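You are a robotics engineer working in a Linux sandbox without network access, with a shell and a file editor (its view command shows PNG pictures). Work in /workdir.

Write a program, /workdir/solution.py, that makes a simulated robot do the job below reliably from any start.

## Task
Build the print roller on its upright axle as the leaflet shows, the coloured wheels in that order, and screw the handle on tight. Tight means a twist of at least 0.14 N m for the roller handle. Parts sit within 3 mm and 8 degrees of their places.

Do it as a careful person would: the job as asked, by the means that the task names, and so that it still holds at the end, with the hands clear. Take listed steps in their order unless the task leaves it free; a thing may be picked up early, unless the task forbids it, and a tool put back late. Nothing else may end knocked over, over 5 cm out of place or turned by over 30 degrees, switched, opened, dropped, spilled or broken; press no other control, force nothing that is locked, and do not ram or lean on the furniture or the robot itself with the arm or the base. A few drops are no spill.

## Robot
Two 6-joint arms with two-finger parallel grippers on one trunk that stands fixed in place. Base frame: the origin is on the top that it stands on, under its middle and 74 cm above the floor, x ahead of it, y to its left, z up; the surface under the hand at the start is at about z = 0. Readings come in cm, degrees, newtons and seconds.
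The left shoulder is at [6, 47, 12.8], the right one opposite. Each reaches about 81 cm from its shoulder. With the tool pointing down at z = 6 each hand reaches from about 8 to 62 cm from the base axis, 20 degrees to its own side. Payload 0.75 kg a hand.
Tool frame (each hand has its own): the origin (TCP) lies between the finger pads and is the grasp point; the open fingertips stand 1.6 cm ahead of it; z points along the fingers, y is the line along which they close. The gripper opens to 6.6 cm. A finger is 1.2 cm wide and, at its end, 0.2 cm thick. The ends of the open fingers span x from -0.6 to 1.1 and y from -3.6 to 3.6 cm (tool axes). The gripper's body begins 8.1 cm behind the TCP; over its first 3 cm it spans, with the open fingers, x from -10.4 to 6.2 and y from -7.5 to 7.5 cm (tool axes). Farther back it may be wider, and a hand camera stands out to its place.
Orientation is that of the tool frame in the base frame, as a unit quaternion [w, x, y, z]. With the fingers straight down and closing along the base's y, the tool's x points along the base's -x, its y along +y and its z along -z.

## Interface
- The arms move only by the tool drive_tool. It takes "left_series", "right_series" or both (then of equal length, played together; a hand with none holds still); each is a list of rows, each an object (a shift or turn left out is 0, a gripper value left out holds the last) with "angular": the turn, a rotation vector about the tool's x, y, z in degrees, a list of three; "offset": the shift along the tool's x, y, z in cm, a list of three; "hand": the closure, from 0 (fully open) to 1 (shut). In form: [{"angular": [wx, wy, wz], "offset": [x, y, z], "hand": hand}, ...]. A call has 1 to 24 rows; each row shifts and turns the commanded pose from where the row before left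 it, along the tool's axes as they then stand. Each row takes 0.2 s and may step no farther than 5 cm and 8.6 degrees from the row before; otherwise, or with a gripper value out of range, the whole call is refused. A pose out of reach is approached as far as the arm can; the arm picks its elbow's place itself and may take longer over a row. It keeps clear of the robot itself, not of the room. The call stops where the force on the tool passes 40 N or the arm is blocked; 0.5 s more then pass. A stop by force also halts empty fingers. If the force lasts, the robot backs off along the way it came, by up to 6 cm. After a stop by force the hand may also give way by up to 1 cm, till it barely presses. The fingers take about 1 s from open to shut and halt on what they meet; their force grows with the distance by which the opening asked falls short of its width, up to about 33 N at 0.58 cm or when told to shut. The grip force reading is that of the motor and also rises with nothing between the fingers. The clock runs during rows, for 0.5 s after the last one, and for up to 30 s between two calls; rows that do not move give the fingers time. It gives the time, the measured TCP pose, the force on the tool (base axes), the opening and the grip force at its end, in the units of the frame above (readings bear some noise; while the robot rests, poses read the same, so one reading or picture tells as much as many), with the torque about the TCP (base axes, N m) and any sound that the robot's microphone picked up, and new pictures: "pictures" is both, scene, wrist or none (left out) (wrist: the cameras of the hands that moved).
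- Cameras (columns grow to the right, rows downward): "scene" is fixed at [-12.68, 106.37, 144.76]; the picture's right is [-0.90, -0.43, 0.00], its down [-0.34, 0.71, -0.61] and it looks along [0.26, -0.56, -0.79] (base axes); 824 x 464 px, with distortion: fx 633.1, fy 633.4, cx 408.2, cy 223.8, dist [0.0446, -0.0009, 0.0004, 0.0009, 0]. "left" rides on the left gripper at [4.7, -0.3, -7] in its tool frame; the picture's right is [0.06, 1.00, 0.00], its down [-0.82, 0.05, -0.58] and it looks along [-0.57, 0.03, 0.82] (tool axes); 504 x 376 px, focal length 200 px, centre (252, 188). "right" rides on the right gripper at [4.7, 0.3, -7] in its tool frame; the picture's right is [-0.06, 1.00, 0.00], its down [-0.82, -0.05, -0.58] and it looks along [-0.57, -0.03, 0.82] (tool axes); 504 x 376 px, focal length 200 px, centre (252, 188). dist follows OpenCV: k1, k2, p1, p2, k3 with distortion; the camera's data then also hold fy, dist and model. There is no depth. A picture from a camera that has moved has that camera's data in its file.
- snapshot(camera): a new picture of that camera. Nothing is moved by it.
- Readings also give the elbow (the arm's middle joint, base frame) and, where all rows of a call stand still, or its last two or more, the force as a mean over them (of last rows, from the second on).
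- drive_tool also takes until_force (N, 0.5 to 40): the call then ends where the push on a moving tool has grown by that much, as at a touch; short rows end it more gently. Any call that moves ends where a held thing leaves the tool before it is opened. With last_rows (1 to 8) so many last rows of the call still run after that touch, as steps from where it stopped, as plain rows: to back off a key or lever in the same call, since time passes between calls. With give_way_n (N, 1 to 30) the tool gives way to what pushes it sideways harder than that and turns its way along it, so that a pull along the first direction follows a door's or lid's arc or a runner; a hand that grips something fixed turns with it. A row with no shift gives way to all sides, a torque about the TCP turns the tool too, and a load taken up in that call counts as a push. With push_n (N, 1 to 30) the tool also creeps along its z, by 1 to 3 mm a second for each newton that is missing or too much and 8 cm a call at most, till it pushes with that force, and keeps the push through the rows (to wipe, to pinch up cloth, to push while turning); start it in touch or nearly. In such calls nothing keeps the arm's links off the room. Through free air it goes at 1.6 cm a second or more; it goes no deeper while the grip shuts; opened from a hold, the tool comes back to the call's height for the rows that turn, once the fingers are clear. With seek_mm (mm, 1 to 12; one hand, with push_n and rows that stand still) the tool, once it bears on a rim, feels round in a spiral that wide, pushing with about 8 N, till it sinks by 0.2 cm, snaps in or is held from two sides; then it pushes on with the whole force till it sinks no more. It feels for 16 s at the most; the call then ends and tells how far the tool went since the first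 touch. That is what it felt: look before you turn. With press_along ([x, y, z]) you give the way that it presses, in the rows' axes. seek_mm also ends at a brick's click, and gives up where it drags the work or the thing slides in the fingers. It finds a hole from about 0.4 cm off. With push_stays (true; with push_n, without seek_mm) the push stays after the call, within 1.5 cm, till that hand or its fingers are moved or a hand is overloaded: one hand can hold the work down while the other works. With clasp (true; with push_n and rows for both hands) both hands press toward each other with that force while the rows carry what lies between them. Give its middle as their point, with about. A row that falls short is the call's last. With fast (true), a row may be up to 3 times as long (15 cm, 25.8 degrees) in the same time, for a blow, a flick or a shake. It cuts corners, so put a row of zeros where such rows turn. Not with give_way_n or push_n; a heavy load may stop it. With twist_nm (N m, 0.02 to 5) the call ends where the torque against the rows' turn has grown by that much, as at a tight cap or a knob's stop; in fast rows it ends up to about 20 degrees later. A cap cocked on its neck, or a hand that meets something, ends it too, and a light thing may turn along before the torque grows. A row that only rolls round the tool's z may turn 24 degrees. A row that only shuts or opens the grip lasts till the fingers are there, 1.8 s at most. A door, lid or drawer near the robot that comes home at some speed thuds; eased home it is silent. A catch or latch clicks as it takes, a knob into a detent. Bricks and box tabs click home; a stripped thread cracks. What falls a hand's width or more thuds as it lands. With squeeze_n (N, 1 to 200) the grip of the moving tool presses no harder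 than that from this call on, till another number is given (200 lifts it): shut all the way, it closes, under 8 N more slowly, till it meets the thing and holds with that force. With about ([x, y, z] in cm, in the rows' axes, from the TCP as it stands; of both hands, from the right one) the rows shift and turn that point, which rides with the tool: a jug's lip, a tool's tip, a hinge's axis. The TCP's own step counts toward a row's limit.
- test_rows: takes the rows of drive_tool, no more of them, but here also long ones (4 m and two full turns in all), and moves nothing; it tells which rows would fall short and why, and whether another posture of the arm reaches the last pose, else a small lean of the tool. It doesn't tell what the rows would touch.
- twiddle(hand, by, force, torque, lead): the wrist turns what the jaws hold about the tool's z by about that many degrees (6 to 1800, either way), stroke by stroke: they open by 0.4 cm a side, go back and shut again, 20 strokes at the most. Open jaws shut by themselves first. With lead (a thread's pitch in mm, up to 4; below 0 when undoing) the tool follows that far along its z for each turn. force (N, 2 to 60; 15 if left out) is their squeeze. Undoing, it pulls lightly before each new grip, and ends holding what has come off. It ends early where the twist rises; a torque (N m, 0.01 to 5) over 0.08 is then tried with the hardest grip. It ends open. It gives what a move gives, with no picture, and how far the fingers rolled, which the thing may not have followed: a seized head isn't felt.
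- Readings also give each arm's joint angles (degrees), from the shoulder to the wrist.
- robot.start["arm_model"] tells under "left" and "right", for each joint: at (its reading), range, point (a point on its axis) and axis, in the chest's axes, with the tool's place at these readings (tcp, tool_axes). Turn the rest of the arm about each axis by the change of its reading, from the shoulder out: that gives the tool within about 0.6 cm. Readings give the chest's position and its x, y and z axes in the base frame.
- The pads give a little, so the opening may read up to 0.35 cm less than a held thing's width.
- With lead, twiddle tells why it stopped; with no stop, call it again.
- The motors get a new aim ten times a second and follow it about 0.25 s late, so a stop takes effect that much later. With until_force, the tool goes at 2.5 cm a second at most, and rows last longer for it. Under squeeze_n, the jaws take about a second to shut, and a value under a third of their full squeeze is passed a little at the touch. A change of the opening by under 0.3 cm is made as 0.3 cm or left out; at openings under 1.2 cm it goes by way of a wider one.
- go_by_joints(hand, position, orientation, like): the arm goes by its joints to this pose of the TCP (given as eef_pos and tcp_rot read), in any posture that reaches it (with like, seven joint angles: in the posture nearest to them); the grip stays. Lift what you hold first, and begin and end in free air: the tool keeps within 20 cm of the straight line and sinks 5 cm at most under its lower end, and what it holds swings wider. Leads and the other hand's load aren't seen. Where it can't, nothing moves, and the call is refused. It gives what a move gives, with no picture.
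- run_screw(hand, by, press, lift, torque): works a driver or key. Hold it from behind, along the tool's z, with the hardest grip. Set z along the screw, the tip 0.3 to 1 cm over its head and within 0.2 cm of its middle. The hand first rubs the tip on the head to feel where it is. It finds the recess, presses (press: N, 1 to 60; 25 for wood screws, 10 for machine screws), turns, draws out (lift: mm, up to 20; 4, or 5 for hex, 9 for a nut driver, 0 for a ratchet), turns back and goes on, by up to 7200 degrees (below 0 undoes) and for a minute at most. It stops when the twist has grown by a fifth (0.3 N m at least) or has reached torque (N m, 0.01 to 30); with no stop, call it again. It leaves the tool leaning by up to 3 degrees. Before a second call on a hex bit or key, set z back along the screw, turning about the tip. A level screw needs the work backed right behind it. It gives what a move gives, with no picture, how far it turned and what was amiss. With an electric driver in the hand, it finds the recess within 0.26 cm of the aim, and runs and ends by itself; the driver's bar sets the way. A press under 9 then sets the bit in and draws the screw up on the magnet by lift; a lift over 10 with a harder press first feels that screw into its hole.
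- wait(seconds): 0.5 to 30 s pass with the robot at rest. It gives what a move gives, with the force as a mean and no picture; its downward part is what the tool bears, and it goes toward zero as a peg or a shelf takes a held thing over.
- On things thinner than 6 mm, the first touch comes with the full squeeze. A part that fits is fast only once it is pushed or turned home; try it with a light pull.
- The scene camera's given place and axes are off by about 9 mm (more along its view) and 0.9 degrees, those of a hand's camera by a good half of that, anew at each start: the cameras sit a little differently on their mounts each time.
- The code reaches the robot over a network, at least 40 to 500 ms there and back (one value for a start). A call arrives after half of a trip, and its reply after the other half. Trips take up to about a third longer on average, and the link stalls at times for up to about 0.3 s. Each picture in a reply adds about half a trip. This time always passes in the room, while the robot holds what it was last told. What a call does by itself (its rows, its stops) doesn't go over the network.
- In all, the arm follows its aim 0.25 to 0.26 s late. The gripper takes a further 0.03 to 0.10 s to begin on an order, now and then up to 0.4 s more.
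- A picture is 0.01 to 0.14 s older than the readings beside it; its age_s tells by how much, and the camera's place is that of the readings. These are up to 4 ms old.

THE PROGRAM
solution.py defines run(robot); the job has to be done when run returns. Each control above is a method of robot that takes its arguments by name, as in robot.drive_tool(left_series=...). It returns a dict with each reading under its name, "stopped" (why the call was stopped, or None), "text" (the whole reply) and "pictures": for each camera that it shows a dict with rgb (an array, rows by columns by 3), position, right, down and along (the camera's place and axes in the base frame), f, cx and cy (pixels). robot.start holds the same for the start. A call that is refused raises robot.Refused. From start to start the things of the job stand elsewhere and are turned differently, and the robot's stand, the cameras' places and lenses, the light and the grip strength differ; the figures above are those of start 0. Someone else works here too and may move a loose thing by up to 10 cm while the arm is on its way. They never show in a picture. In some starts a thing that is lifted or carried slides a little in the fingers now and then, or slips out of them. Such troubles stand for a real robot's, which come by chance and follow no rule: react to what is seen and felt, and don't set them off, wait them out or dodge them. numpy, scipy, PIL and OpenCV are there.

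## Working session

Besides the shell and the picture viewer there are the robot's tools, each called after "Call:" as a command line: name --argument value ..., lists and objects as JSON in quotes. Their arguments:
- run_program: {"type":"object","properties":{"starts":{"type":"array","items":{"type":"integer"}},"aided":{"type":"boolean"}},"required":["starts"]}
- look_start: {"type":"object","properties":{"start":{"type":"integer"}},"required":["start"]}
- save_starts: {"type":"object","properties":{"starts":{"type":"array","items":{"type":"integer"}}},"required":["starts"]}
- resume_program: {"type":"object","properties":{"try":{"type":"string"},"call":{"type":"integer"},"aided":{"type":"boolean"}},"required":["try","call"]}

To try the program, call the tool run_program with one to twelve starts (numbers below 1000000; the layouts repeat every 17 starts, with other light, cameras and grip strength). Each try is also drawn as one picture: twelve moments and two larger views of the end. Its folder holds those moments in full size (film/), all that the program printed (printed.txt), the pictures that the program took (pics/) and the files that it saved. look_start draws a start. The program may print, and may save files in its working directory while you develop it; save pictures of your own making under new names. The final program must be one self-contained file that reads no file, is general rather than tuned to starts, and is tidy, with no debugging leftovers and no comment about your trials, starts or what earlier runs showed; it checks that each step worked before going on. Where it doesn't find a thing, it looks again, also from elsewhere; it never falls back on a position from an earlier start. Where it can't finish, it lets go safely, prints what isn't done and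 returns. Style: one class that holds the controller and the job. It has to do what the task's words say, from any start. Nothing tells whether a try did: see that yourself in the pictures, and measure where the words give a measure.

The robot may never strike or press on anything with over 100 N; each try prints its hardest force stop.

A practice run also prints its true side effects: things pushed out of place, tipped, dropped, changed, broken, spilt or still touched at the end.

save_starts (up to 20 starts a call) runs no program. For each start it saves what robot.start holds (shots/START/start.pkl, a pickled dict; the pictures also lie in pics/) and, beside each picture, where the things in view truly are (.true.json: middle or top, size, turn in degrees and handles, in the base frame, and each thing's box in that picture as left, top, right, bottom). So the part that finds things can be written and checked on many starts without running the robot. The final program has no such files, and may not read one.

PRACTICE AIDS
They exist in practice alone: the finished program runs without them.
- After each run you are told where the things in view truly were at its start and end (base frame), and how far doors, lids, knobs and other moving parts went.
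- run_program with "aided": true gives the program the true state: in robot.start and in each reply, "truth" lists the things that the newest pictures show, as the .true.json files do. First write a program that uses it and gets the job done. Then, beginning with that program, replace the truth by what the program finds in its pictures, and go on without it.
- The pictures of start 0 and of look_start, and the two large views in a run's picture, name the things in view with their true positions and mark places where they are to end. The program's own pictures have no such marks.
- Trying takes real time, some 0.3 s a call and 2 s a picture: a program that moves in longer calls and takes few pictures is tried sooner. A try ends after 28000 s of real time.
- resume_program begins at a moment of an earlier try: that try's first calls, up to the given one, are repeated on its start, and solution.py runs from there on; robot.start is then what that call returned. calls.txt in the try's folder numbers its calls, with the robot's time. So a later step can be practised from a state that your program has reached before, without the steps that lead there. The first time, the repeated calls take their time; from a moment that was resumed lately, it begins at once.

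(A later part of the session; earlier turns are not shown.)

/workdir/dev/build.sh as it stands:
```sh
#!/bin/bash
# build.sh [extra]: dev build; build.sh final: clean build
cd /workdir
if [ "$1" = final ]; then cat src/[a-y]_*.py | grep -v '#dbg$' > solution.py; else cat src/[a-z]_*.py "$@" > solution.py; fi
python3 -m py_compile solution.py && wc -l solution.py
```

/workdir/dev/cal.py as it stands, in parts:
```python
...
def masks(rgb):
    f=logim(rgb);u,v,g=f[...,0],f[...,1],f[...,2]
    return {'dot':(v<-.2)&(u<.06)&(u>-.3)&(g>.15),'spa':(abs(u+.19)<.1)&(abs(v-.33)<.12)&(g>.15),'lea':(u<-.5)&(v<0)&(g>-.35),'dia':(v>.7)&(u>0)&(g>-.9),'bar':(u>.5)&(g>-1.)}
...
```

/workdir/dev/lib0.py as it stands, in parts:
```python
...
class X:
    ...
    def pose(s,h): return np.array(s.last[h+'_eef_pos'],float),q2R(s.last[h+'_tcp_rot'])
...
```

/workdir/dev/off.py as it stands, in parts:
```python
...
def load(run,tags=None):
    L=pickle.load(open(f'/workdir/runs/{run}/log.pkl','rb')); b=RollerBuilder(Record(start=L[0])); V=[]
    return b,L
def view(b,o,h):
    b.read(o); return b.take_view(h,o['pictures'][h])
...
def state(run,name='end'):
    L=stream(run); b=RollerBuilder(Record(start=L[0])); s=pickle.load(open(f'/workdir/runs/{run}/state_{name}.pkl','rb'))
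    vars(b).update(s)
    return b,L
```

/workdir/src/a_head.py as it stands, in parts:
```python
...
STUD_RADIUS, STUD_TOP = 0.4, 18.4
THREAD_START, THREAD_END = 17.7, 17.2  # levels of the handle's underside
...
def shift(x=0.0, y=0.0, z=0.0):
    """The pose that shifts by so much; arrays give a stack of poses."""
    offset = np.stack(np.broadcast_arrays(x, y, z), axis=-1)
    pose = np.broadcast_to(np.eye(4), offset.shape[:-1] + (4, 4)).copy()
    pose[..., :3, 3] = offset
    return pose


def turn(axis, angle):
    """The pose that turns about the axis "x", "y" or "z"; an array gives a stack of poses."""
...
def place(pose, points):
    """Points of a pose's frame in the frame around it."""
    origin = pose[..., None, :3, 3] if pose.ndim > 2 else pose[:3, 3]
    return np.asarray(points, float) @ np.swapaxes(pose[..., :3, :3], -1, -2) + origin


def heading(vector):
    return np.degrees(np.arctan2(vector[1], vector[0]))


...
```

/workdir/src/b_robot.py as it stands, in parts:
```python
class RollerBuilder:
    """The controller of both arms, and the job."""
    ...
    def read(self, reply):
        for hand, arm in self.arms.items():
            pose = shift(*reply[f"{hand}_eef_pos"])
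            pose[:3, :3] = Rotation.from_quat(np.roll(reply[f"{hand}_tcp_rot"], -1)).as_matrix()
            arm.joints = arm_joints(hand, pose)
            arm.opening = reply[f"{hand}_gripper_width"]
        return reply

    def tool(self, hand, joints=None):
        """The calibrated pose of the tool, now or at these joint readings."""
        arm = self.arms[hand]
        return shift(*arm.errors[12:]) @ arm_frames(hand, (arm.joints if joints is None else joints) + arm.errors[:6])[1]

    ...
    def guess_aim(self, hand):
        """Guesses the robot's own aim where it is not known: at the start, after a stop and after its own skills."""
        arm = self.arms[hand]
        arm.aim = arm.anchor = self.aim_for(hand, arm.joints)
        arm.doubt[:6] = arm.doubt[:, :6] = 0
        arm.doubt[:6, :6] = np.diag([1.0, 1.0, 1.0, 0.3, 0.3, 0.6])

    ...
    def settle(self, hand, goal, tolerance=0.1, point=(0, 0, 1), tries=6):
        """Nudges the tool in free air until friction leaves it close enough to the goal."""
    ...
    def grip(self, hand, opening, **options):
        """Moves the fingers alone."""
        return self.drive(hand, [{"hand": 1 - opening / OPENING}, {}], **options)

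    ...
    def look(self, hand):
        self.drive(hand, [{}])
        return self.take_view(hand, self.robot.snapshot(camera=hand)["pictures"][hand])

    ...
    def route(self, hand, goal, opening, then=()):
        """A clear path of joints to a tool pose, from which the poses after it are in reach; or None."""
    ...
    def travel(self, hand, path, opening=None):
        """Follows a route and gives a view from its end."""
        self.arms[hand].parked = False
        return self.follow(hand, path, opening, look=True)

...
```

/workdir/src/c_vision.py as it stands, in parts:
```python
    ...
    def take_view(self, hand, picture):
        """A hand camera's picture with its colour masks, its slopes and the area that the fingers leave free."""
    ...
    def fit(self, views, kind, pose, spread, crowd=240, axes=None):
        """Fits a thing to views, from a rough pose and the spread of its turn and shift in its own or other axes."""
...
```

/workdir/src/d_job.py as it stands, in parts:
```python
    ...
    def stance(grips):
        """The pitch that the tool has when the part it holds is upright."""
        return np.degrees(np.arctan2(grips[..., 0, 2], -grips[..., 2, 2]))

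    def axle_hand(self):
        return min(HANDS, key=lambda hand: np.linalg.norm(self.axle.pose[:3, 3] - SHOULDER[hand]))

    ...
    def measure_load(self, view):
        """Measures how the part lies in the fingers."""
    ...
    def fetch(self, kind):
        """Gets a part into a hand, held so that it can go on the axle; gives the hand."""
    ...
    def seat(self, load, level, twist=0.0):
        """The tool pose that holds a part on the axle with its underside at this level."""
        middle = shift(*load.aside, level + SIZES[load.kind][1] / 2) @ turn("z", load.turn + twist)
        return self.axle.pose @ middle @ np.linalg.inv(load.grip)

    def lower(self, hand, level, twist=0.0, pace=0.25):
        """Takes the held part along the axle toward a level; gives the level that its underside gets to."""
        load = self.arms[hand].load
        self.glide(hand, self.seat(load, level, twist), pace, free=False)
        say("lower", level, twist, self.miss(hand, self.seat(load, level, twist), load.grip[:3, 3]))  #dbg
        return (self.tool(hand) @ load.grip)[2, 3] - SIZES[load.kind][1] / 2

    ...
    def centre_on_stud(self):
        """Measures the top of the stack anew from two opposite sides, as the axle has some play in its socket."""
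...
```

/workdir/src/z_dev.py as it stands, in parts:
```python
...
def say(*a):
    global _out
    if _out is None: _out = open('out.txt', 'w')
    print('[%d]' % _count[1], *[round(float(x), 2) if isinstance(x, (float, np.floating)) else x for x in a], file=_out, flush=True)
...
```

View /tmp/a.png

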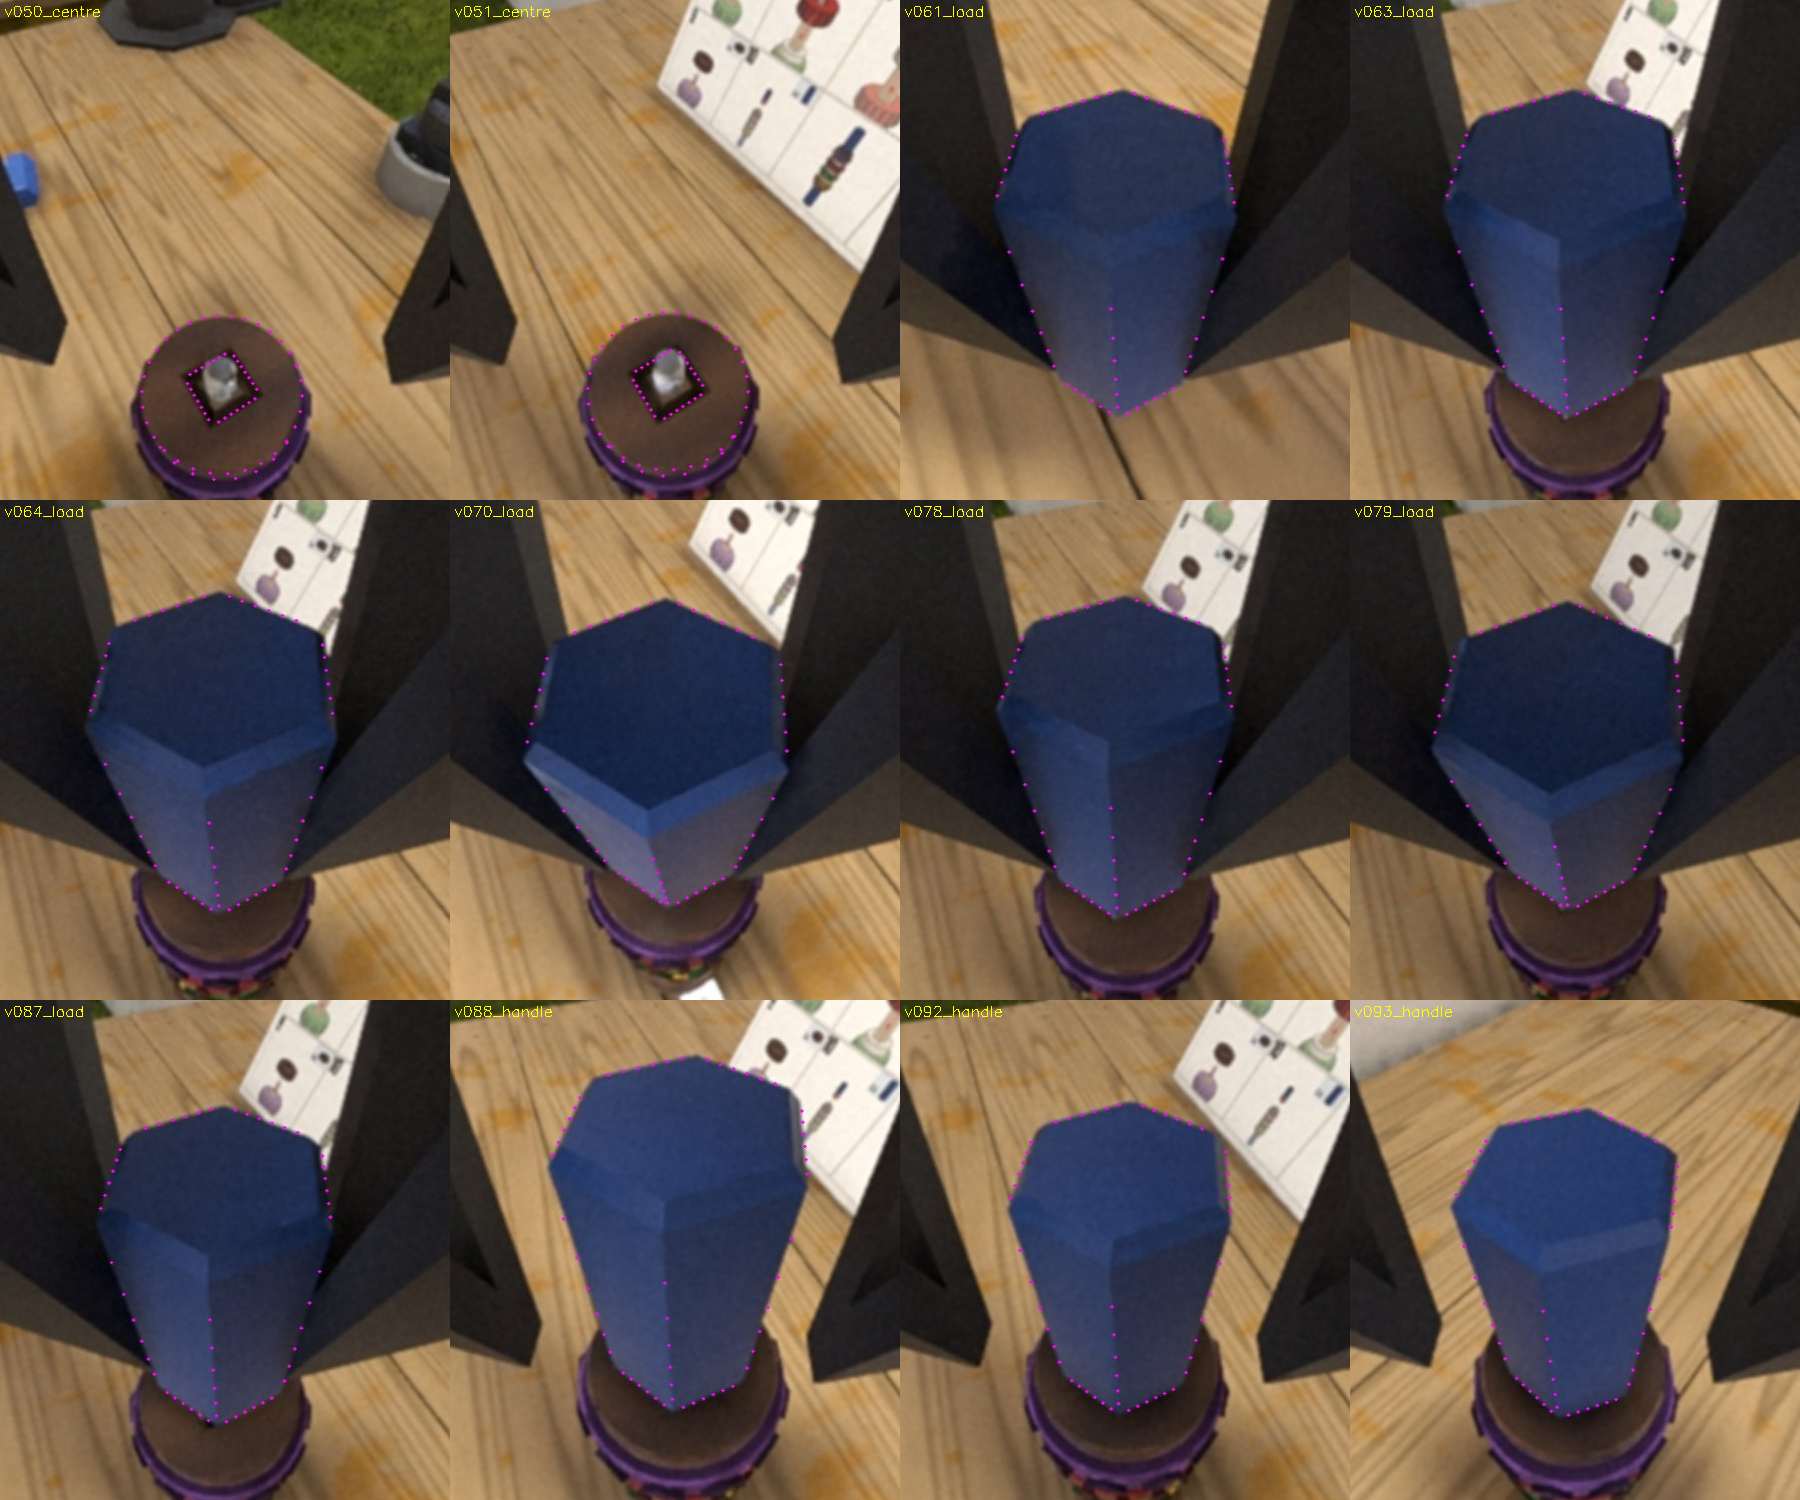

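```bash
cd /workdir; for d in runs/016_* runs/018_* runs/019_*; do echo "$d: $(sed -n '/CENTRE/,$p' $d/out.txt | grep -e CENTRE -e 'lower 17.45' -e '] handle' | head -4 | cut -d']' -f2- | cut -c1-70| tr '\n' '|')"; done; grep -A70 '^\[256\] load' runs/019_start7/out.txt | grep -v nudge | cut -c1-170 | head -40
```

```text
runs/016_start1:  CENTRE 0.64 0.88 [ 0.    0.    1.45 -0.05  0.06 -0.13]| lower 17.45 0.0 [-0.1   0.15  0.86]| lower 17.45 0.0 [-0.09  0.1   0.85]| lower 17.45 0.0 [-0.04  0.18  0.2 ]|
runs/016_start3:  CENTRE 0.63 0.83 [ 0.    0.    4.59  0.03 -0.05 -0.04]| lower 17.45 0.0 [0.01 0.1  0.25]| handle 0.78 0.95 1.0 [0.   0.   0.94 0.   0.06 0.4 ]| handle 0.78 0.95 1.0 [0.   0.   2.09 0.02 0.08 0.29]|
runs/016_start4:  CENTRE 0.57 0.85 [ 0.    0.    0.25 -0.04  0.01  0.1 ]| lower 17.45 0.0 [-0.12 -0.    0.91]| lower 17.45 0.0 [-0.11 -0.04  0.9 ]| lower 17.45 0.0 [-0.02 -0.    0.92]|
runs/016_start5:  CENTRE 0.57 0.86 [ 0.    0.   -1.48  0.08  0.   -0.08]| lower 17.45 0.0 [-0.1   0.11  0.79]| lower 17.45 0.0 [-0.1   0.14  0.78]| lower 17.45 0.0 [-0.07  0.1   0.06]|
runs/018_start10:  CENTRE 0.59 0.89 [ 0.    0.    3.23  0.03  0.05 -0.08]| lower 17.45 0.0 [0.04 0.21 0.87]| CENTRE 0.61 0.87 [ 0.    0.    3.05 -0.03  0.   -0.03]|
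runs/018_start11: 
runs/018_start12:  CENTRE 0.6 0.91 [0.   0.   5.04 0.03 0.07 0.02]| lower 17.45 0.0 [-0.02 -0.04  0.93]| lower 17.45 0.0 [0.02 0.17 0.87]| lower 17.45 0.0 [0.04 0.08 0.93]|
runs/018_start13:  CENTRE 0.6 0.9 [ 0.    0.    3.82  0.08 -0.03 -0.01]| lower 17.45 0.0 [-0.04  0.15  0.3 ]| handle 0.7 0.95 1.0 [ 0.    0.   -0.21  0.04  0.08  0.37]| handle 0.71 0.95 1.0 [ 0.    0.    0.09 -0.    0.07  0.27]|
runs/018_start14:  CENTRE 0.52 0.93 [ 0.    0.    0.07 -0.01 -0.11 -0.06]|
runs/018_start15:  CENTRE 0.6 0.87 [ 0.    0.    1.87 -0.03  0.04  0.  ]|
runs/018_start16:  CENTRE 0.58 0.87 [ 0.    0.    2.23  0.06 -0.   -0.07]| lower 17.45 0.0 [0.01 0.06 0.22]| handle 0.7 0.95 1.0 [ 0.    0.    0.28 -0.01  0.02  0.33]| handle 0.69 0.95 1.0 [ 0.    0.    1.2  -0.01  0.02  0.23]|
runs/018_start17:  CENTRE 0.66 0.83 [ 0.    0.    3.34 -0.05 -0.07 -0.06]| lower 17.45 0.0 [-0.02 -0.02  0.84]| lower 17.45 0.0 [ 0.03 -0.01  0.81]| lower 17.45 0.0 [-0.01 -0.01  0.77]|
runs/018_start6:  CENTRE 0.53 0.89 [ 0.    0.   -0.7   0.03  0.14 -0.12]| lower 17.45 0.0 [-0.02  0.05  1.13]| lower 17.45 0.0 [0.07 0.01 0.4 ]| handle 0.67 0.95 1.0 [  0.     0.   -29.24  -0.01  -0.06   0.32]|
runs/018_start7: 
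runs/018_start8:  CENTRE 0.56 0.87 [ 0.    0.   -1.41  0.08 -0.08 -0.04]| lower 17.45 0.0 [0.04 0.1  0.23]| handle 0.74 0.95 1.0 [0.   0.   0.86 0.01 0.1  0.32]| handle 0.75 0.95 1.0 [ 0.    0.    1.32 -0.01  0.12  0.22]|
runs/018_start9:  CENTRE 0.62 0.87 [ 0.    0.    0.08  0.1  -0.04 -0.09]| lower 17.45 0.0 [ 0.05 -0.08  0.17]| handle 0.78 0.95 1.0 [ 0.    0.   -1.3  -0.03  0.09  0.39]| handle 0.78 0.95 1.0 [ 0.    0.   -0.86 -0.05  0.07  0.29]|
runs/019_start10:  CENTRE 0.58 0.9 [0.   0.   2.79 0.09 0.01 0.03]| lower 17.45 0.0 [-0.03 -0.1   0.24]| handle 0.7 0.95 1.0 [ 0.    0.    1.42 -0.12 -0.03  0.39]| handle 0.7 0.95 1.0 [ 0.    0.    1.71 -0.12 -0.02  0.31]|
runs/019_start14:  CENTRE 0.56 0.92 [ 0.    0.   -0.97 -0.04  0.09 -0.01]| lower 17.45 0.0 [ 0.04 -0.02  0.14]| handle 0.69 0.95 1.0 [ 0.    0.    1.05 -0.07 -0.05  0.31]| handle 0.67 0.95 1.0 [ 0.    0.    2.41 -0.04 -0.06  0.23]|
runs/019_start15:  CENTRE 0.59 0.92 [ 0.    0.    3.1  -0.01 -0.09  0.01]| lower 17.45 0.0 [-0.06  0.08  0.17]| handle 0.72 0.95 1.0 [ 0.    0.   -0.22  0.1   0.08  0.36]| handle 0.74 0.95 1.0 [ 0.    0.   -0.22  0.07  0.07  0.3 ]|
runs/019_start7:  CENTRE 0.57 0.85 [ 0.    0.    0.36 -0.09  0.04  0.16]| lower 17.45 0.0 [ 0.01 -0.05  0.8 ]| lower 17.45 0.0 [-0.14  0.05  0.86]| lower 17.45 0.0 [-0.05  0.13  0.88]|
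[256] load 0.64 0.95 1.0 change [ 0.06  0.09 -0.16 -0.01 -0.    0.  ]
[257]    follow left 4 t 686.9 miss [-0.13 -0.07 -0.07  0.07  0.19  0.2 ] xyz [-0.09 -0.    0.09] F [2.5, -3.6, 1.9] w 2.52 course [1 0 1 1 0 0]
[257] lower 18.9 0.0 [-0.09 -0.    0.09]
[259] load 0.64 0.95 1.0 change [ 0.01  0.03  0.08 -0.    0.   -0.  ]
[260]    follow left 7 t 691.3 miss [-0.1  -0.73 -0.5   0.14  0.09 -0.28] xyz [ 0.01 -0.06  0.8 ] F [0.9, -2.6, 16.5] w 2.56 course [1 1 1 0 0 0]
[260] lower 17.45 0.0 [ 0.01 -0.05  0.8 ]
[261]    follow left 5 t 693.2 miss [ 0.06 -0.13  0.24  0.03 -0.18 -0.02] xyz [ 0.02  0.06 -0.03] F [-2.8, 3.4, -2.3] w 2.52 course [1 1 0 0 1 1]
[261] lower 19.2 0.0 [ 0.02  0.06 -0.03]
[262]    follow left 2 t 694.7 miss [-0.14  0.09  0.17 -0.06 -0.11 -0.02] xyz [-0.1  -0.07 -0.15] F [-1.0, 1.5, -0.1] w 2.52 course [0 1 1 0 0 0]
[262] lower 18.9 0.0 [-0.1  -0.07 -0.15]
[266] load 0.6 0.95 1.0 change [-0.71 -2.98  0.79 -0.05  0.01  0.01]
[267]    follow left 7 t 701.8 miss [-0.15 -1.39  0.32  0.11 -0.53 -0.12] xyz [-0.13  0.04  0.86] F [2.1, -3.6, 7.9] w 2.52 course [1 0 1 0 0 1]
[267] lower 17.45 0.0 [-0.14  0.05  0.86]
[268]    follow left 5 t 703.8 miss [-0.02 -0.42  0.69  0.06 -0.58  0.05] xyz [-0.05  0.08 -0.05] F [-3.0, 3.4, -2.7] w 2.52 course [1 1 0 0 1 0]
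[268] lower 19.2 0.0 [-0.05  0.08 -0.05]
[269]    follow left 2 t 705.2 miss [ 0.05 -0.4   0.65 -0.13 -0.28  0.11] xyz [-0.12  0.14 -0.04] F [-3.2, 3.8, -1.6] w 2.52 course [1 1 0 0 1 1]
[269] lower 18.9 0.0 [-0.12  0.14 -0.04]
[272] load 0.64 0.95 1.0 change [ 0.3  -0.71 -0.61 -0.04  0.    0.04]
[273]    follow left 7 t 711.0 miss [ 0.06 -1.24  0.09  0.   -0.2   0.18] xyz [-0.04  0.13  0.88] F [2.2, -3.1, 8.2] w 2.52 course [1 0 1 0 0 0]
[273] lower 17.45 0.0 [-0.05  0.13  0.88]
[274]    follow left 5 t 713.0 miss [-0.01 -0.37  0.79  0.06 -0.63  0.02] xyz [-0.05  0.09 -0.14] F [-3.8, 4.6, -2.4] w 2.52 course [0 1 0 0 1 0]
[274] lower 19.2 0.0 [-0.05  0.09 -0.14]
[275]    follow left 2 t 714.4 miss [-0.15 -0.16  0.52  0.05  0.01 -0.12] xyz [-0.21  0.1  -0.16] F [1.1, -1.8, 1.6] w 2.52 course [1 1 1 0 1 1]
[275] lower 18.9 0.0 [-0.21  0.1  -0.16]
[279] load 0.61 0.95 1.0 change [-0.05 -0.27 -0.18 -0.   -0.01  0.01]
[280]    follow left 7 t 721.5 miss [-0.08 -1.04 -0.23 -0.01 -0.32  0.06] xyz [-0.01 -0.08  0.9 ] F [2.1, -1.8, 17.3] w 2.52 course [1 1 1 0 0 1]
[280] lower 17.45 0.0 [-0.02 -0.08  0.9 ]
[281]    follow left 5 t 723.5 miss [-0.04 -0.4   0.84 -0.14 -0.62 -0.13] xyz [-0.14  0.05 -0.14] F [-3.4, 3.4, -3.0] w 2.52 course [1 1 0 0 1 0]
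[281] lower 19.2 0.0 [-0.14  0.05 -0.14]
[282]    follow left 2 t 725.0 miss [ 0.03 -0.12  0.62 -0.1  -0.45 -0.02] xyz [-0.06  0.05 -0.24] F [3.1, -4.9, 1.5] w 2.52 course [1 0 1 1 0 1]
[282] lower 18.9 0.0 [-0.06  0.05 -0.24]
[285] load 0.63 0.95 1.0 change [ 0.14 -0.29 -0.29 -0.    0.    0.01]
[286]    follow left 7 t 730.8 miss [ 0.07 -1.05 -0.2  -0.06 -0.15  0.2 ] xyz [0.02 0.03 0.89] F [1.0, -1.4, 16.7] w 2.52 course [1 1 1 0 0 1]
[286] lower 17.45 0.0 [0.01 0.04 0.89]
[287]    follow left 5 t 732.8 miss [-0.02 -0.24  0.5   0.05 -0.3   0.01] xyz [-0.06  0.08 -0.09] F [-2.5, 3.7, -3.6] w 2.52 course [0 1 0 1 1 0]
[287] lower 19.2 0.0 [-0.06  0.08 -0.09]
[288]    follow left 2 t 734.2 miss [-0.13 -0.04  0.74  0.1  -0.43  0.04] xyz [-0.12  0.05 -0.37] F [1.4, -1.6, 2.2] w 2.52 course [0 1 1 0 0 0]
[288] lower 18.9 0.0 [-0.12  0.05 -0.37]
[295] load 0.64 0.95 1.0 change [-0.12 -0.08  0.03 -0.   -0.    0.  ]
[296]    follow left 8 t 745.5 miss [ 0.01 -1.18 -0.01  0.13 -0.68 -0.02] xyz [ 0.09 -0.03  0.89] F [1.7, -2.4, 17.6] w 2.52 course [1 1 1 0 0 1]
```

```bash
cd /workdir; cat dev/resume.py; ls dev; grep -n -i -l seek dev/* runs/*/out.txt 2>/dev/null | head; sed -n '250,262p' runs/019_start7/calls.txt; ls runs/019_start7/*.pkl
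```

```text
"""resume.py RUN STATE jobfile: builds a dev solution that restores the state and runs job(b) of jobfile"""
import sys,base64,pickle,subprocess
run,name,job=sys.argv[1:4]
raw=open(f'/workdir/runs/{run}/state_{name}.pkl','rb').read()
n=pickle.loads(raw)['n']
open('/tmp/extra.py','w').write(open(job).read().replace('def job(b)','def _job(b)')+f'''
def _init(b, robot):
    import base64
    b.robot = robot; b.random = np.random.default_rng(1); b.sightings = []; b.last_seen = {{}}
    s = pickle.loads(base64.b64decode({base64.b64encode(raw)!r}))
    _count[1] = s.pop('n')
    vars(b).update(s)
RollerBuilder.__init__ = _init
job = _job
''')
subprocess.run(['/workdir/dev/build.sh','/tmp/extra.py']); print('resume at call',n)
build.sh
cal.py
cal2.py
cal_003_start0.pkl
cal_003_start8.pkl
col.py
dims.py
dims2.py
e1.py
e2.py
e3.py
ed.py
err_003_start0.pkl
err_003_start8.pkl
fdir.py
fing.py
fr.py
kin.py
lib0.py
mk.sh
mont.py
off.py
out.sh
probe.py
reach.py
rep.sh
resume.py
tc_002_start0.pkl
tc_003_start0.pkl
tc_003_start8.pkl
tc_004_start0.pkl
v1.py
250 667.2 s drive_tool
251 668.9 s drive_tool
252 671.3 s drive_tool
253 672.1 s test_rows
254 677.9 s drive_tool
255 683.7 s drive_tool
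256 684.8 s drive_tool
257 686.9 s drive_tool
258 688.1 s drive_tool
259 688.5 s snapshot
260 691.3 s drive_tool
261 693.2 s drive_tool
262 694.7 s drive_tool
runs/019_start7/log.pkl
runs/019_start7/state_axle.pkl
runs/019_start7/state_discs.pkl
runs/019_start7/state_end.pkl
```

```bash
cd /workdir; cat > /tmp/j1.py <<'E'
def job(b):
    b.centre_on_stud()
    hand = b.fetch("handle"); arm=b.arms[hand]; load=arm.load
    path = b.route(hand, b.seat(load, STUD_TOP+1.4), arm.opening)
    b.measure_load(b.travel(hand, path))
    def bottom():
        p=b.tool(hand)@load.grip
        return place(p,(0,0,-2.75))-b.axle.pose[:3,3]
    for load.aside in [(0,0),(.25,0),(0,.25),(-.25,0),(0,-.25),(0.3,0.3),(-.3,-.3),(0,0)]:
        b.lower(hand, STUD_TOP + 0.5, pace=0.5)
        b.settle(hand, b.seat(load, STUD_TOP + 0.5), 0.12, load.grip[:3, 3])
        b.measure_load(b.look(hand))
        b.lower(hand, STUD_TOP - 0.2)
        say("EXP before", load.aside, bottom(), b.stance(load.grip))
        r=b.read(b.robot.drive_tool(**{hand+"_series":[{}]*3}, push_n=5, seek_mm=5, pictures="wrist"))
        say("EXP after", bottom(), r["time_s"], r["stopped"], r["text"][:500].replace("\n"," | "))
        b.guess_aim(hand)
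        b.measure_load(b.take_view(hand, r["pictures"][hand]))
        b.lower(hand, STUD_TOP + 0.8)
E
python3 dev/resume.py 019_start7 discs /tmp/j1.py
```

```text
1535 solution.py
resume at call 210
```

Call:
resume_program --try "019_start7" --call 210

```text
start 7: the program ran to its end; ended at 925 s after 118 calls; force stops 0; side effects: roller handle is still touched; picture: runs/020_start7/film.png
truly, at the start (base frame, cm): dot print wheel middle [22.6, 12.7, 0.8], turned -112.0 degrees; spacer middle [22.9, 21.9, 0.5], turned -36.0 degrees; leaf print wheel middle [46.8, 55.7, 0.8], turned 83.0 degrees; spacer middle [31.0, 25.5, 0.5], turned -134.0 degrees; bar print wheel middle [29.0, 2.7, 0.8], turned -66.0 degrees; spacer middle [23.7, 51.7, 0.5], turned 30.0 degrees; diamond print wheel middle [38.5, 10.2, 0.8], turned 29.0 degrees; end disc middle [47.7, -8.6, 0.5], turned -90.0 degrees; roller handle middle [34.9, -19.6, 1.3], turned 80.0 degrees; roller axle middle [31.0, 13.0, 9.6], turned -90.0 degrees; leaflet middle [61.6, 31.3, 13.3], turned -89.0 degrees
truly, at the end (base frame, cm): dot print wheel middle [31.0, 13.1, 7.9], turned 0.0 degrees; leaf print wheel middle [31.0, 13.1, 10.4], turned 0.0 degrees; bar print wheel middle [31.0, 13.1, 12.9], turned -1.0 degrees; diamond print wheel middle [31.0, 13.1, 15.3], turned -180.0 degrees; end disc middle [31.0, 13.1, 16.6], turned 0.0 degrees; roller handle middle [30.4, 12.5, 22.1], turned 90.0 degrees; roller axle middle [31.0, 13.0, 9.6], turned -90.0 degrees; leaflet middle [61.6, 31.3, 13.3], turned -89.0 degrees
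```

```bash
cd /workdir; sed -n '/EXP before/,$p' runs/020_start7/out.txt | grep -e EXP -e load -e wide -e Err | cut -c1-420
```

```text
[259] EXP before (0, 0) [ 0.01  0.01 18.15] -0.54
[260] EXP after [-0.15 -0.53 17.44] 702.8 None time_s: 702.8 | left_eef_pos: [30.68, 13.13, 20.12] | left_tcp_rot: [-0.024, -0.526, 0.85, -0.009] | left_force: [3.4, -1.0, 11.7] | left_mean force: [0.06, -0.08, 7.21] | left_wrist_torque: [0.14, -0.01, -0.04] | left_gripper_width: 2.56 | left_grip_force: 26.0 | left_joint angles: [52.6, 11.1, 0.0, 80.8, 2.9, 87.3, 115.8] | left_elbow: [13.11, 37.8, 41.11] | right_eef_
[260] load 0.59 0.95 1.0 change [ 0.62  0.86 -0.71  0.04 -0.02  0.21]
[260]   wide 0.65 0.95 1.0 [ 3.19  0.82  0.4   0.01 -0.1   0.28]
[267] load 0.64 0.94 1.0 change [-0.06 -1.69  0.9  -0.08 -0.01  0.11]
[268] EXP before (0.25, 0) [-0.04 -0.38 18.21] 0.36
[269] EXP after [ 0.1  -0.02 17.66] 736.2 None time_s: 736.2 | left_eef_pos: [31.09, 13.53, 20.11] | left_tcp_rot: [-0.048, -0.517, 0.855, 0.018] | left_force: [2.6, -3.9, 13.6] | left_mean force: [0.16, -0.02, 8.04] | left_wrist_torque: [-0.08, -0.02, -0.02] | left_gripper_width: 2.52 | left_grip_force: 26.0 | left_joint angles: [50.7, 13.5, 0.0, 77.7, 5.2, 91.7, 113.0] | left_elbow: [14.09, 37.11, 40.6] | right_eef
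[269] load 0.55 0.94 1.0 change [ 1.95 -1.31  0.37 -0.03 -0.01 -0.03]
[269]   wide 0.66 0.94 1.0 [ 5.97 -2.62 -0.38 -0.07 -0.18  0.11] SLID
[275] load 0.67 0.94 1.0 change [-0.03  0.04 -0.01  0.    0.   -0.  ]
[276] EXP before (0, 0.25) [-0.04  0.29 18.35] 6.79
[277] EXP after [ 0.17 -0.16 18.38] 767.4 None time_s: 767.4 | left_eef_pos: [31.14, 13.47, 20.75] | left_tcp_rot: [-0.082, -0.525, 0.847, -0.028] | left_force: [-2.2, 3.2, 4.6] | left_mean force: [-0.59, 0.78, 7.45] | left_wrist_torque: [-0.08, -0.05, -0.01] | left_gripper_width: 2.52 | left_grip_force: 26.0 | left_joint angles: [48.5, 10.4, 0.0, 81.2, 9.9, 87.0, 111.6] | left_elbow: [13.49, 38.6, 41.21] | right_eef
[277] load 0.64 0.94 1.0 change [ 0.03 -0.05 -0.01 -0.   -0.    0.  ]
[284] load 0.66 0.94 1.0 change [ 0.11 -0.06  0.23 -0.    0.    0.  ]
[285] EXP before (-0.25, 0) [-0.18 -0.16 18.35] 6.96
[286] EXP after [-0.03 -0.63 18.36] 796.0 None time_s: 796.0 | left_eef_pos: [30.95, 13.0, 20.74] | left_tcp_rot: [-0.084, -0.525, 0.847, -0.027] | left_force: [-0.3, 3.1, 8.1] | left_mean force: [-0.32, 0.75, 7.59] | left_wrist_torque: [0.09, 0.03, -0.01] | left_gripper_width: 2.52 | left_grip_force: 25.6 | left_joint angles: [49.1, 10.8, 0.0, 80.5, 10.0, 87.0, 112.2] | left_elbow: [13.5, 38.29, 41.1] | right_eef_po
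[286] load 0.68 0.94 1.0 change [-0.05 -0.08 -0.34  0.   -0.01  0.  ]
[292] load 0.67 0.94 1.0 change [ 0.02  0.02  0.04 -0.    0.   -0.  ]
[293] EXP before (0, -0.25) [-0.15 -0.48 18.34] 6.97
[294] EXP after [-0.63 -0.88 18.32] 823.8 None time_s: 823.8 | left_eef_pos: [30.31, 12.83, 20.66] | left_tcp_rot: [-0.081, -0.523, 0.847, -0.042] | left_force: [5.0, -2.6, 10.8] | left_mean force: [0.22, 0.22, 7.54] | left_wrist_torque: [0.11, 0.0, 0.0] | left_gripper_width: 2.52 | left_grip_force: 26.1 | left_joint angles: [49.9, 9.1, 0.0, 83.1, 9.9, 84.4, 112.6] | left_elbow: [12.89, 38.9, 41.5] | right_eef_pos: [
[294] load 0.67 0.94 1.0 change [ 1.89 -0.56 -0.32 -0.04 -0.06  0.03]
[304] load 0.68 0.91 1.0 change [ 0.61 -0.03  0.02 -0.01  0.    0.01]
[305] EXP before (0.3, 0.3) [-0.15  0.25 17.74] 9.43
[306] EXP after [-0.65  0.01 17.48] 857.9 None time_s: 857.9 | left_eef_pos: [30.38, 13.65, 19.82] | left_tcp_rot: [-0.099, -0.539, 0.835, -0.043] | left_force: [9.8, -5.7, 6.7] | left_mean force: [0.62, -0.39, 7.47] | left_wrist_torque: [-0.22, -0.33, -0.18] | left_gripper_width: 2.52 | left_grip_force: 26.2 | left_joint angles: [48.1, 8.1, 0.0, 86.5, 12.1, 82.5, 112.4] | left_elbow: [12.81, 39.5, 41.7] | right_eef_
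[306] load 0.58 0.94 1.0 change [-0.69 -0.73 -1.18 -0.03  0.03  0.23]
[316] load 0.67 0.94 1.0 change [-1.53 -1.01  0.71 -0.03  0.06 -0.01]
[317] EXP before (-0.3, -0.3) [-1.04 -0.57 18.29] 9.66
[318] EXP after [-0.71 -1.   18.25] 892.0 None time_s: 892.0 | left_eef_pos: [30.38, 12.6, 20.43] | left_tcp_rot: [-0.12, -0.523, 0.844, -0.014] | left_force: [-2.3, 3.4, 6.5] | left_mean force: [-0.4, 0.72, 7.62] | left_wrist_torque: [0.01, -0.1, 0.02] | left_gripper_width: 2.52 | left_grip_force: 25.9 | left_joint angles: [48.1, 12.3, 0.0, 79.7, 13.9, 88.9, 111.2] | left_elbow: [14.1, 37.91, 40.91] | right_eef_pos:
[318] load 0.65 0.88 1.0 change [ 4.59 -0.59 -0.12 -0.05 -0.18  0.05]
[325] load 0.69 0.88 1.0 change [ 0.25 -0.18  0.41  0.01 -0.    0.  ]
[326] EXP before (0, 0) [ 0.08 -0.1  17.68] 14.67
[327] EXP after [ 0.08 -0.62 17.45] 921.7 None time_s: 921.7 | left_eef_pos: [31.2, 13.0, 19.59] | left_tcp_rot: [-0.147, -0.53, 0.834, -0.046] | left_force: [3.9, 3.5, 8.3] | left_mean force: [0.15, 0.82, 7.46] | left_wrist_torque: [-0.02, -0.18, -0.06] | left_gripper_width: 2.52 | left_grip_force: 25.8 | left_joint angles: [45.2, 10.8, 0.0, 84.1, 17.8, 83.8, 108.4] | left_elbow: [14.1, 38.9, 41.19] | right_eef_pos:
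[327] load 0.64 0.87 1.0 change [ 1.13  1.95  1.48 -0.09 -0.07  0.27]
```

```bash
cd /workdir; cat > /tmp/an.py <<'E'
import sys,re; sys.path.insert(0,'/workdir/dev')
from off import *
import glob,os
rows=[]
for d in sorted(glob.glob('/workdir/runs/01[689]_*')):
    run=os.path.basename(d); txt=open(d+'/out.txt').read()
    if 'CENTRE' not in txt: continue
    txt=txt[txt.index('CENTRE'):]
    att=[(int(m[1]),float(m[2].split()[-1])) for m in re.finditer(r'\[(\d+)\] lower 17.45 0.0 \[(.*?)\]',txt)]
    if not att: continue
    b,L=state(run); byn={o.get('n'):o for o in L}
    for n,mz in att[:12]:
        o=byn[n-1]
        if o['call']!='snapshot': print('?',run,n); continue
        hand=o['args']['camera']; b.read(byn[n-2]); v=b.take_view(hand,o['pictures'][hand]); t0=b.tool(hand)
        v.unhidden=np.full_like(v.free,255)
        g=b.axle.pose@shift(z=STUD_TOP+.5+2.75)
        g=g@turn('z',heading(t0[:,0])-heading(g[:,0]))
        f=b.fit([v],'handle',g,(4,4,4,.2,.2,.2),1500); f=b.fit([v],'handle',f.pose,(1,1,2,.05,.05,.05),600)
        grip=np.linalg.inv(t0)@f.pose
        # mask out handle and fingers for the disc
        v.unhidden=v.free=v.free&~cv2.dilate(v.masks['handle'],np.ones((7,7)))
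        seat=b.axle.pose@shift(z=16.55)
        e=b.fit([v],'end disc',seat,(0,0,0,.15,.15,0),600)
        b.read(byn[n]); t1=b.tool(hand)
        bot0=place(f.pose,(0,0,-2.75)); bot1=place(t1@grip,(0,0,-2.75))
        R=t0[:2,:2].T
        rows.append((mz<.5,*(R@(bot0-seat[:3,3])[:2]),*(R@(bot1-bot0)[:2]),*(R@(e.pose-seat)[:2,3]),bot0[2],e.edges,e.shown))
        print(run,n,'IN ' if mz<.5 else 'out',np.array(rows[-1][1:]),'tilt',np.degrees(np.arccos(f.pose[2,2])).round(1),flush=True)
    del L,byn
pickle.dump(rows,open('/tmp/rows.pkl','wb'))
E
python3 /tmp/an.py
```

```text
016_start1 301 out [ 0.27 -0.06 -0.37  0.13  0.41 -0.07 18.76  0.42  0.41] tilt 5.1
016_start1 308 out [ 0.17  0.05 -0.    0.14  0.41 -0.04 18.72  0.43  0.42] tilt 1.0
016_start1 316 IN  [ 0.1  -0.2  -0.11  0.17  0.4  -0.03 18.82  0.42  0.47] tilt 1.4
016_start3 272 IN  [-0.03 -0.05 -0.07  0.08  0.2  -0.19 18.88  0.4   0.44] tilt 0.9
016_start4 272 out [ 0.08  0.02  0.03  0.02  0.26 -0.31 19.01  0.4   0.53] tilt 0.4
016_start4 278 out [ 0.28  0.17  0.05 -0.07  0.28 -0.32 18.99  0.41  0.48] tilt 0.3
016_start4 284 out [ 0.21 -0.25 -0.04  0.04  0.32 -0.   18.7   0.41  0.4 ] tilt 2.6
016_start4 290 out [-0.01 -0.17  0.   -0.05  0.39  0.03 18.97  0.38  0.55] tilt 0.6
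016_start4 295 IN  [-0.15  0.03  0.02 -0.02  0.14 -0.31 18.94  0.39  0.54] tilt 1.2
016_start5 281 out [-0.06 -0.01  0.05  0.11  0.13  0.19 18.7   0.37  0.45] tilt 1.4
016_start5 288 out [ 0.25  0.18 -0.08  0.02  0.42  0.08 18.75  0.38  0.42] tilt 1.5
016_start5 293 IN  [ 0.15 -0.19 -0.05  0.14  0.2   0.17 18.91  0.39  0.43] tilt 1.6
018_start10 688 out [ 0.01 -0.07 -0.17 -0.15  0.33 -0.04 18.9   0.39  0.57] tilt 0.9
018_start12 453 out [-0.02 -0.06 -0.02  0.04  0.25  0.13 18.91  0.4   0.49] tilt 0.8
018_start12 458 out [-0.3   0.14  0.13 -0.25 -0.02  0.02 18.89  0.42  0.48] tilt 0.6
018_start12 463 out [ 0.04  0.27  0.04 -0.2   0.32  0.08 18.85  0.41  0.48] tilt 0.9
018_start12 468 out [ 0.16 -0.03  0.01 -0.01  0.3   0.02 18.75  0.42  0.42] tilt 0.5
018_start12 473 out [-0.01 -0.22  0.03  0.01  0.34  0.12 18.73  0.42  0.54] tilt 2.7
018_start12 479 out [-0.24 -0.17 -0.01 -0.03 -0.07  0.19 18.85  0.41  0.46] tilt 1.9
018_start12 484 out [-0.35  0.13 -0.01 -0.03 -0.03  0.03 18.85  0.43  0.51] tilt 0.6
018_start12 489 out [-0.22  0.4  -0.    0.05 -0.04  0.02 18.87  0.43  0.46] tilt 1.9
018_start12 494 out [ 0.08  0.3   0.13  0.08  0.09  0.05 18.66  0.42  0.4 ] tilt 2.9
018_start12 499 out [ 0.34  0.12  0.01  0.07  0.12  0.08 18.57  0.41  0.4 ] tilt 2.6
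018_start12 504 out [ 0.34 -0.09  0.04 -0.06  0.35  0.13 18.59  0.41  0.4 ] tilt 3.3
018_start12 511 out [ 0.08 -0.42  0.11 -0.01  0.32  0.14 18.84  0.42  0.51] tilt 1.8
018_start13 284 IN  [-0.05  0.06 -0.06  0.07  0.   -0.05 18.72  0.41  0.41] tilt 2.3
018_start16 275 IN  [ 0.02 -0.07 -0.08  0.08  0.06 -0.11 18.74  0.39  0.41] tilt 2.0
018_start17 269 out [ 0.07 -0.08 -0.04  0.04  0.21 -0.07 18.72  0.46  0.42] tilt 2.9
018_start17 274 out [ 0.16  0.07  0.03 -0.07  0.36 -0.09 18.78  0.45  0.48] tilt 2.6
018_start17 279 out [ 0.09 -0.17  0.06 -0.07  0.2   0.01 18.83  0.46  0.42] tilt 2.2
018_start17 285 out [-0.2  -0.21  0.08 -0.08  0.2  -0.05 18.76  0.47  0.55] tilt 1.8
018_start17 290 IN  [-0.23 -0.04  0.01 -0.    0.16 -0.01 18.8   0.48  0.56] tilt 1.7
018_start6 557 out [-0.   -0.    0.02 -0.06  0.28  0.21 18.64  0.39  0.41] tilt 3.4
018_start6 562 IN  [-0.2   0.09  0.   -0.03  0.25  0.15 18.66  0.38  0.49] tilt 3.1
018_start8 281 IN  [-0.08  0.   -0.04  0.02 -0.03 -0.07 18.83  0.38  0.4 ] tilt 3.9
018_start9 266 IN  [-0.04  0.06  0.07 -0.18  0.27 -0.25 18.81  0.43  0.51] tilt 0.1
019_start10 254 IN  [-0.03  0.03  0.    0.06  0.22  0.05 18.77  0.41  0.54] tilt 0.3
019_start14 278 IN  [-0.03  0.04  0.08 -0.04  0.25  0.04 18.92  0.38  0.57] tilt 0.4
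019_start15 284 IN  [ 0.03 -0.02 -0.06  0.11  0.19  0.02 18.89  0.41  0.47] tilt 0.5
019_start7 260 out [-0.01  0.1   0.07 -0.19  0.15 -0.   18.91  0.37  0.43] tilt 0.1
019_start7 267 out [ 0.2   0.01  0.04  0.15  0.33 -0.06 18.88  0.4   0.39] tilt 4.1
019_start7 273 out [ 0.09 -0.25 -0.03  0.11  0.14 -0.03 18.93  0.38  0.35] tilt 1.0
019_start7 280 out [-0.16 -0.21  0.14 -0.07  0.35  0.09 18.94  0.37  0.54] tilt 0.5
019_start7 286 out [-0.29  0.11  0.06 -0.12  0.38  0.02 18.9   0.38  0.56] tilt 0.5
019_start7 296 out [-0.04  0.2   0.02 -0.16  0.4   0.09 19.05  0.39  0.49] tilt 0.2
019_start7 301 out [ 0.4   0.31  0.14 -0.14  0.09 -0.02 18.95  0.37  0.31] tilt 0.6
019_start7 330 out [ 0.04  0.1   0.13 -0.18  0.13  0.02 18.86  0.39  0.38] tilt 0.1
019_start7 361 IN  [-0.03 -0.07 -0.    0.05  0.24  0.07 19.13  0.37  0.54] tilt 0.3
```

```bash
cd /workdir; cat > /tmp/an2.py <<'E'
import sys,re; sys.path.insert(0,'/workdir/dev')
from off import *
import glob,os
out=[]
for d in sorted(glob.glob('/workdir/runs/01[689]_*')):
    run=os.path.basename(d); txt=open(d+'/out.txt').read()
    hs=[int(m[1]) for m in re.finditer(r'\[(\d+)\] handle 0',txt)]
    if not hs: continue
    c=[int(m[1]) for m in re.finditer(r'\[(\d+)\] CENTRE',txt)][-1]
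    b,L=state(run); byn={o.get('n'):o for o in L}; hand=b.axle_hand()
    ns=[n for n in range(c-6,c+1) if byn[n].get('pictures') and hand in byn[n]['pictures']][-2:]
    slim=lambda o:{k:v for k,v in o.items()}
    s=dict(vars(b)); s.pop('robot')
    out.append((run,s,[byn[n] for n in ns],[byn[n] for n in hs[:-1]]))
    del L,byn
pickle.dump(out,open('/tmp/cen.pkl','wb'))
E
python3 /tmp/an2.py; cat > /tmp/an3.py <<'E'
import sys,re; sys.path.insert(0,'/workdir/dev')
from off import *
for run,s,C,H in pickle.load(open('/tmp/cen.pkl','rb')):
    b=RollerBuilder.__new__(RollerBuilder); vars(b).update(s); hand=b.axle_hand()
    V=[view(b,o,hand) for o in C]; R=b.tool(hand,V[1].joints)[:2,:2].T
    seat=b.axle.pose@shift(z=16.55)
    f=b.fit(V,'end disc',seat,(0,0,3,.15,.15,.15)); rel=lambda p:R@(p-f.pose)[:2,3]
    f1=b.fit(V[1:],'end disc',f.pose,(0,0,0,.1,.1,0)); f2=b.fit(V[1:],'end disc',f.pose,(0,0,0,.1,.1,.15))
    hs=[]
    for o in H[1:4]:
        v=view(b,o,hand); m=b.axle.pose@shift(z=THREAD_END+2.95)
        h=b.fit([v],'handle',m,(0,0,25,.08,.08,.3),600); h2=b.fit([v],'handle',h.pose,(1,1,1,.05,.05,.05),600)
        hs.append(np.r_[rel(h.pose),rel(h2.pose@shift(z=-2.75)),h.pose[2,3]-2.75])
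    print(run,'z',(f.pose[2,3]-16.55).round(2),'one view',rel(f1.pose),'free z',rel(f2.pose),(f2.pose[2,3]-16.55).round(2),'handle',np.mean(hs,0))
E
python3 /tmp/an3.py
```

```text
016_start1 z 0.04 one view [-0.01  0.  ] free z [-0.01 -0.  ] 0.05 handle [-0.03 -0.03 -0.03 -0.03 17.32]
016_start3 z 0.06 one view [ 0.01 -0.07] free z [ 0.03 -0.08] 0.14 handle [-0.07  0.05 -0.08  0.05 17.42]
016_start4 z 0.24 one view [ 0.02 -0.  ] free z [ 0.05 -0.01] 0.35 handle [-0.08  0.03 -0.09  0.03 17.49]
016_start5 z -0.06 one view [ 0.01 -0.02] free z [0.04 0.02] 0.13 handle [ 0.01 -0.01  0.02 -0.01 17.3 ]
018_start12 z 0.11 one view [-0.03 -0.04] free z [0.08 0.02] 0.45 handle [-0.09  0.11 -0.1   0.13 17.42]
018_start13 z 0.12 one view [ 0.01 -0.  ] free z [ 0.01 -0.01] 0.11 handle [-0.06  0.04 -0.06  0.06 17.41]
018_start16 z 0.05 one view [ 0.04 -0.02] free z [ 0.07 -0.  ] 0.2 handle [ 0.01  0.03  0.01  0.03 17.37]
018_start17 z 0.07 one view [ 0.03 -0.07] free z [ 0.09 -0.04] 0.24 handle [-0.12 -0.05 -0.13 -0.04 17.43]
018_start6 z -0.03 one view [0.07 0.06] free z [0.13 0.04] 0.24 handle [-0.01  0.06 -0.03  0.08 17.4 ]
018_start8 z 0.11 one view [ 0.02 -0.03] free z [0.11 0.01] 0.28 handle [-0.07  0.05 -0.07  0.06 17.35]
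018_start9 z 0.11 one view [0.08 0.08] free z [0.09 0.07] 0.13 handle [ 0.02  0.1   0.02  0.1  17.41]
019_start10 z 0.11 one view [0.02 0.  ] free z [ 0.06 -0.03] 0.29 handle [-0.13  0.03 -0.13  0.03 17.44]
019_start14 z 0.05 one view [-0.01 -0.  ] free z [-0. -0.] 0.09 handle [-0.03  0.07 -0.02  0.07 17.36]
019_start15 z 0.1 one view [-0.02 -0.01] free z [ 0.01 -0.04] 0.26 handle [-0.12 -0.   -0.11  0.02 17.41]
019_start7 z 0.17 one view [ 0.01 -0.01] free z [ 0.05 -0.01] 0.44 handle [-0.14 -0.01 -0.13 -0.01 17.47]
```

```bash
cd /workdir; ls shots; python3 -c "
import json,glob
for f in sorted(glob.glob('shots/3/pics/*.true.json')):
    t=json.load(open(f)); print(f, len(t['things'])); 
print(json.dumps(t['things'][:2])[:900])
t=json.load(open('shots/3/pics/000_scene.true.json')); print([(x['name'],x.get('centre'),x.get('yaw')) for x in t['things']])
"; cat dev/ed.py
```

```text
0
1
10
11
12
13
14
15
16
2
3
4
5
6
7
8
9
shots/3/pics/000_left.true.json 11
shots/3/pics/000_right.true.json 11
shots/3/pics/000_scene.true.json 11
[{"name": "dot print wheel", "centre": [11.1, 11.4, 0.8], "size": [5.2, 5.2, 1.6], "yaw": 85.0, "tilt": 0, "foot_top_z": [0.0, 1.6], "box": [402, 279, 412, 295]}, {"name": "spacer", "centre": [36.6, 27.4, 0.5], "size": [3.8, 3.8, 0.9], "yaw": -165.0, "tilt": 0, "foot_top_z": [0.0, 0.9], "box": [424, 217, 438, 226]}]
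[('dot print wheel', [11.1, 11.4, 0.8], 85.0), ('spacer', [36.6, 27.4, 0.5], -165.0), ('leaf print wheel', [4.8, 31.2, 0.8], -138.0), ('spacer', [26.4, 28.6, 0.5], 43.0), ('bar print wheel', [22.8, -4.6, 0.8], -6.0), ('spacer', [40.8, 15.0, 0.5], -156.0), ('diamond print wheel', [32.5, 16.2, 0.8], -45.0), ('end disc', [37.7, 5.9, 0.5], 10.0), ('roller handle', [24.6, -26.5, 1.3], 0.0), ('roller axle', [26.0, 8.0, 9.6], -90.0), ('leaflet', [58.3, 31.1, 13.3], -100.0)]
def sub(f, a, b):
    f='/workdir/src/'+{'A':'a_head','B':'b_robot','C':'c_vision','D':'d_job','Z':'z_dev'}[f]+'.py'
    s=open(f).read(); assert s.count(a)==1, (f, a, s.count(a)); open(f,'w').write(s.replace(a,b))
def between(f, a, b, new):
    f='/workdir/src/'+{'A':'a_head','B':'b_robot','C':'c_vision','D':'d_job','Z':'z_dev'}[f]+'.py'
    s=open(f).read(); assert s.count(a)==1, (f, a, s.count(a)); i=s.index(a); j=s.index(b,i); open(f,'w').write(s[:i]+new+s[j:])
```

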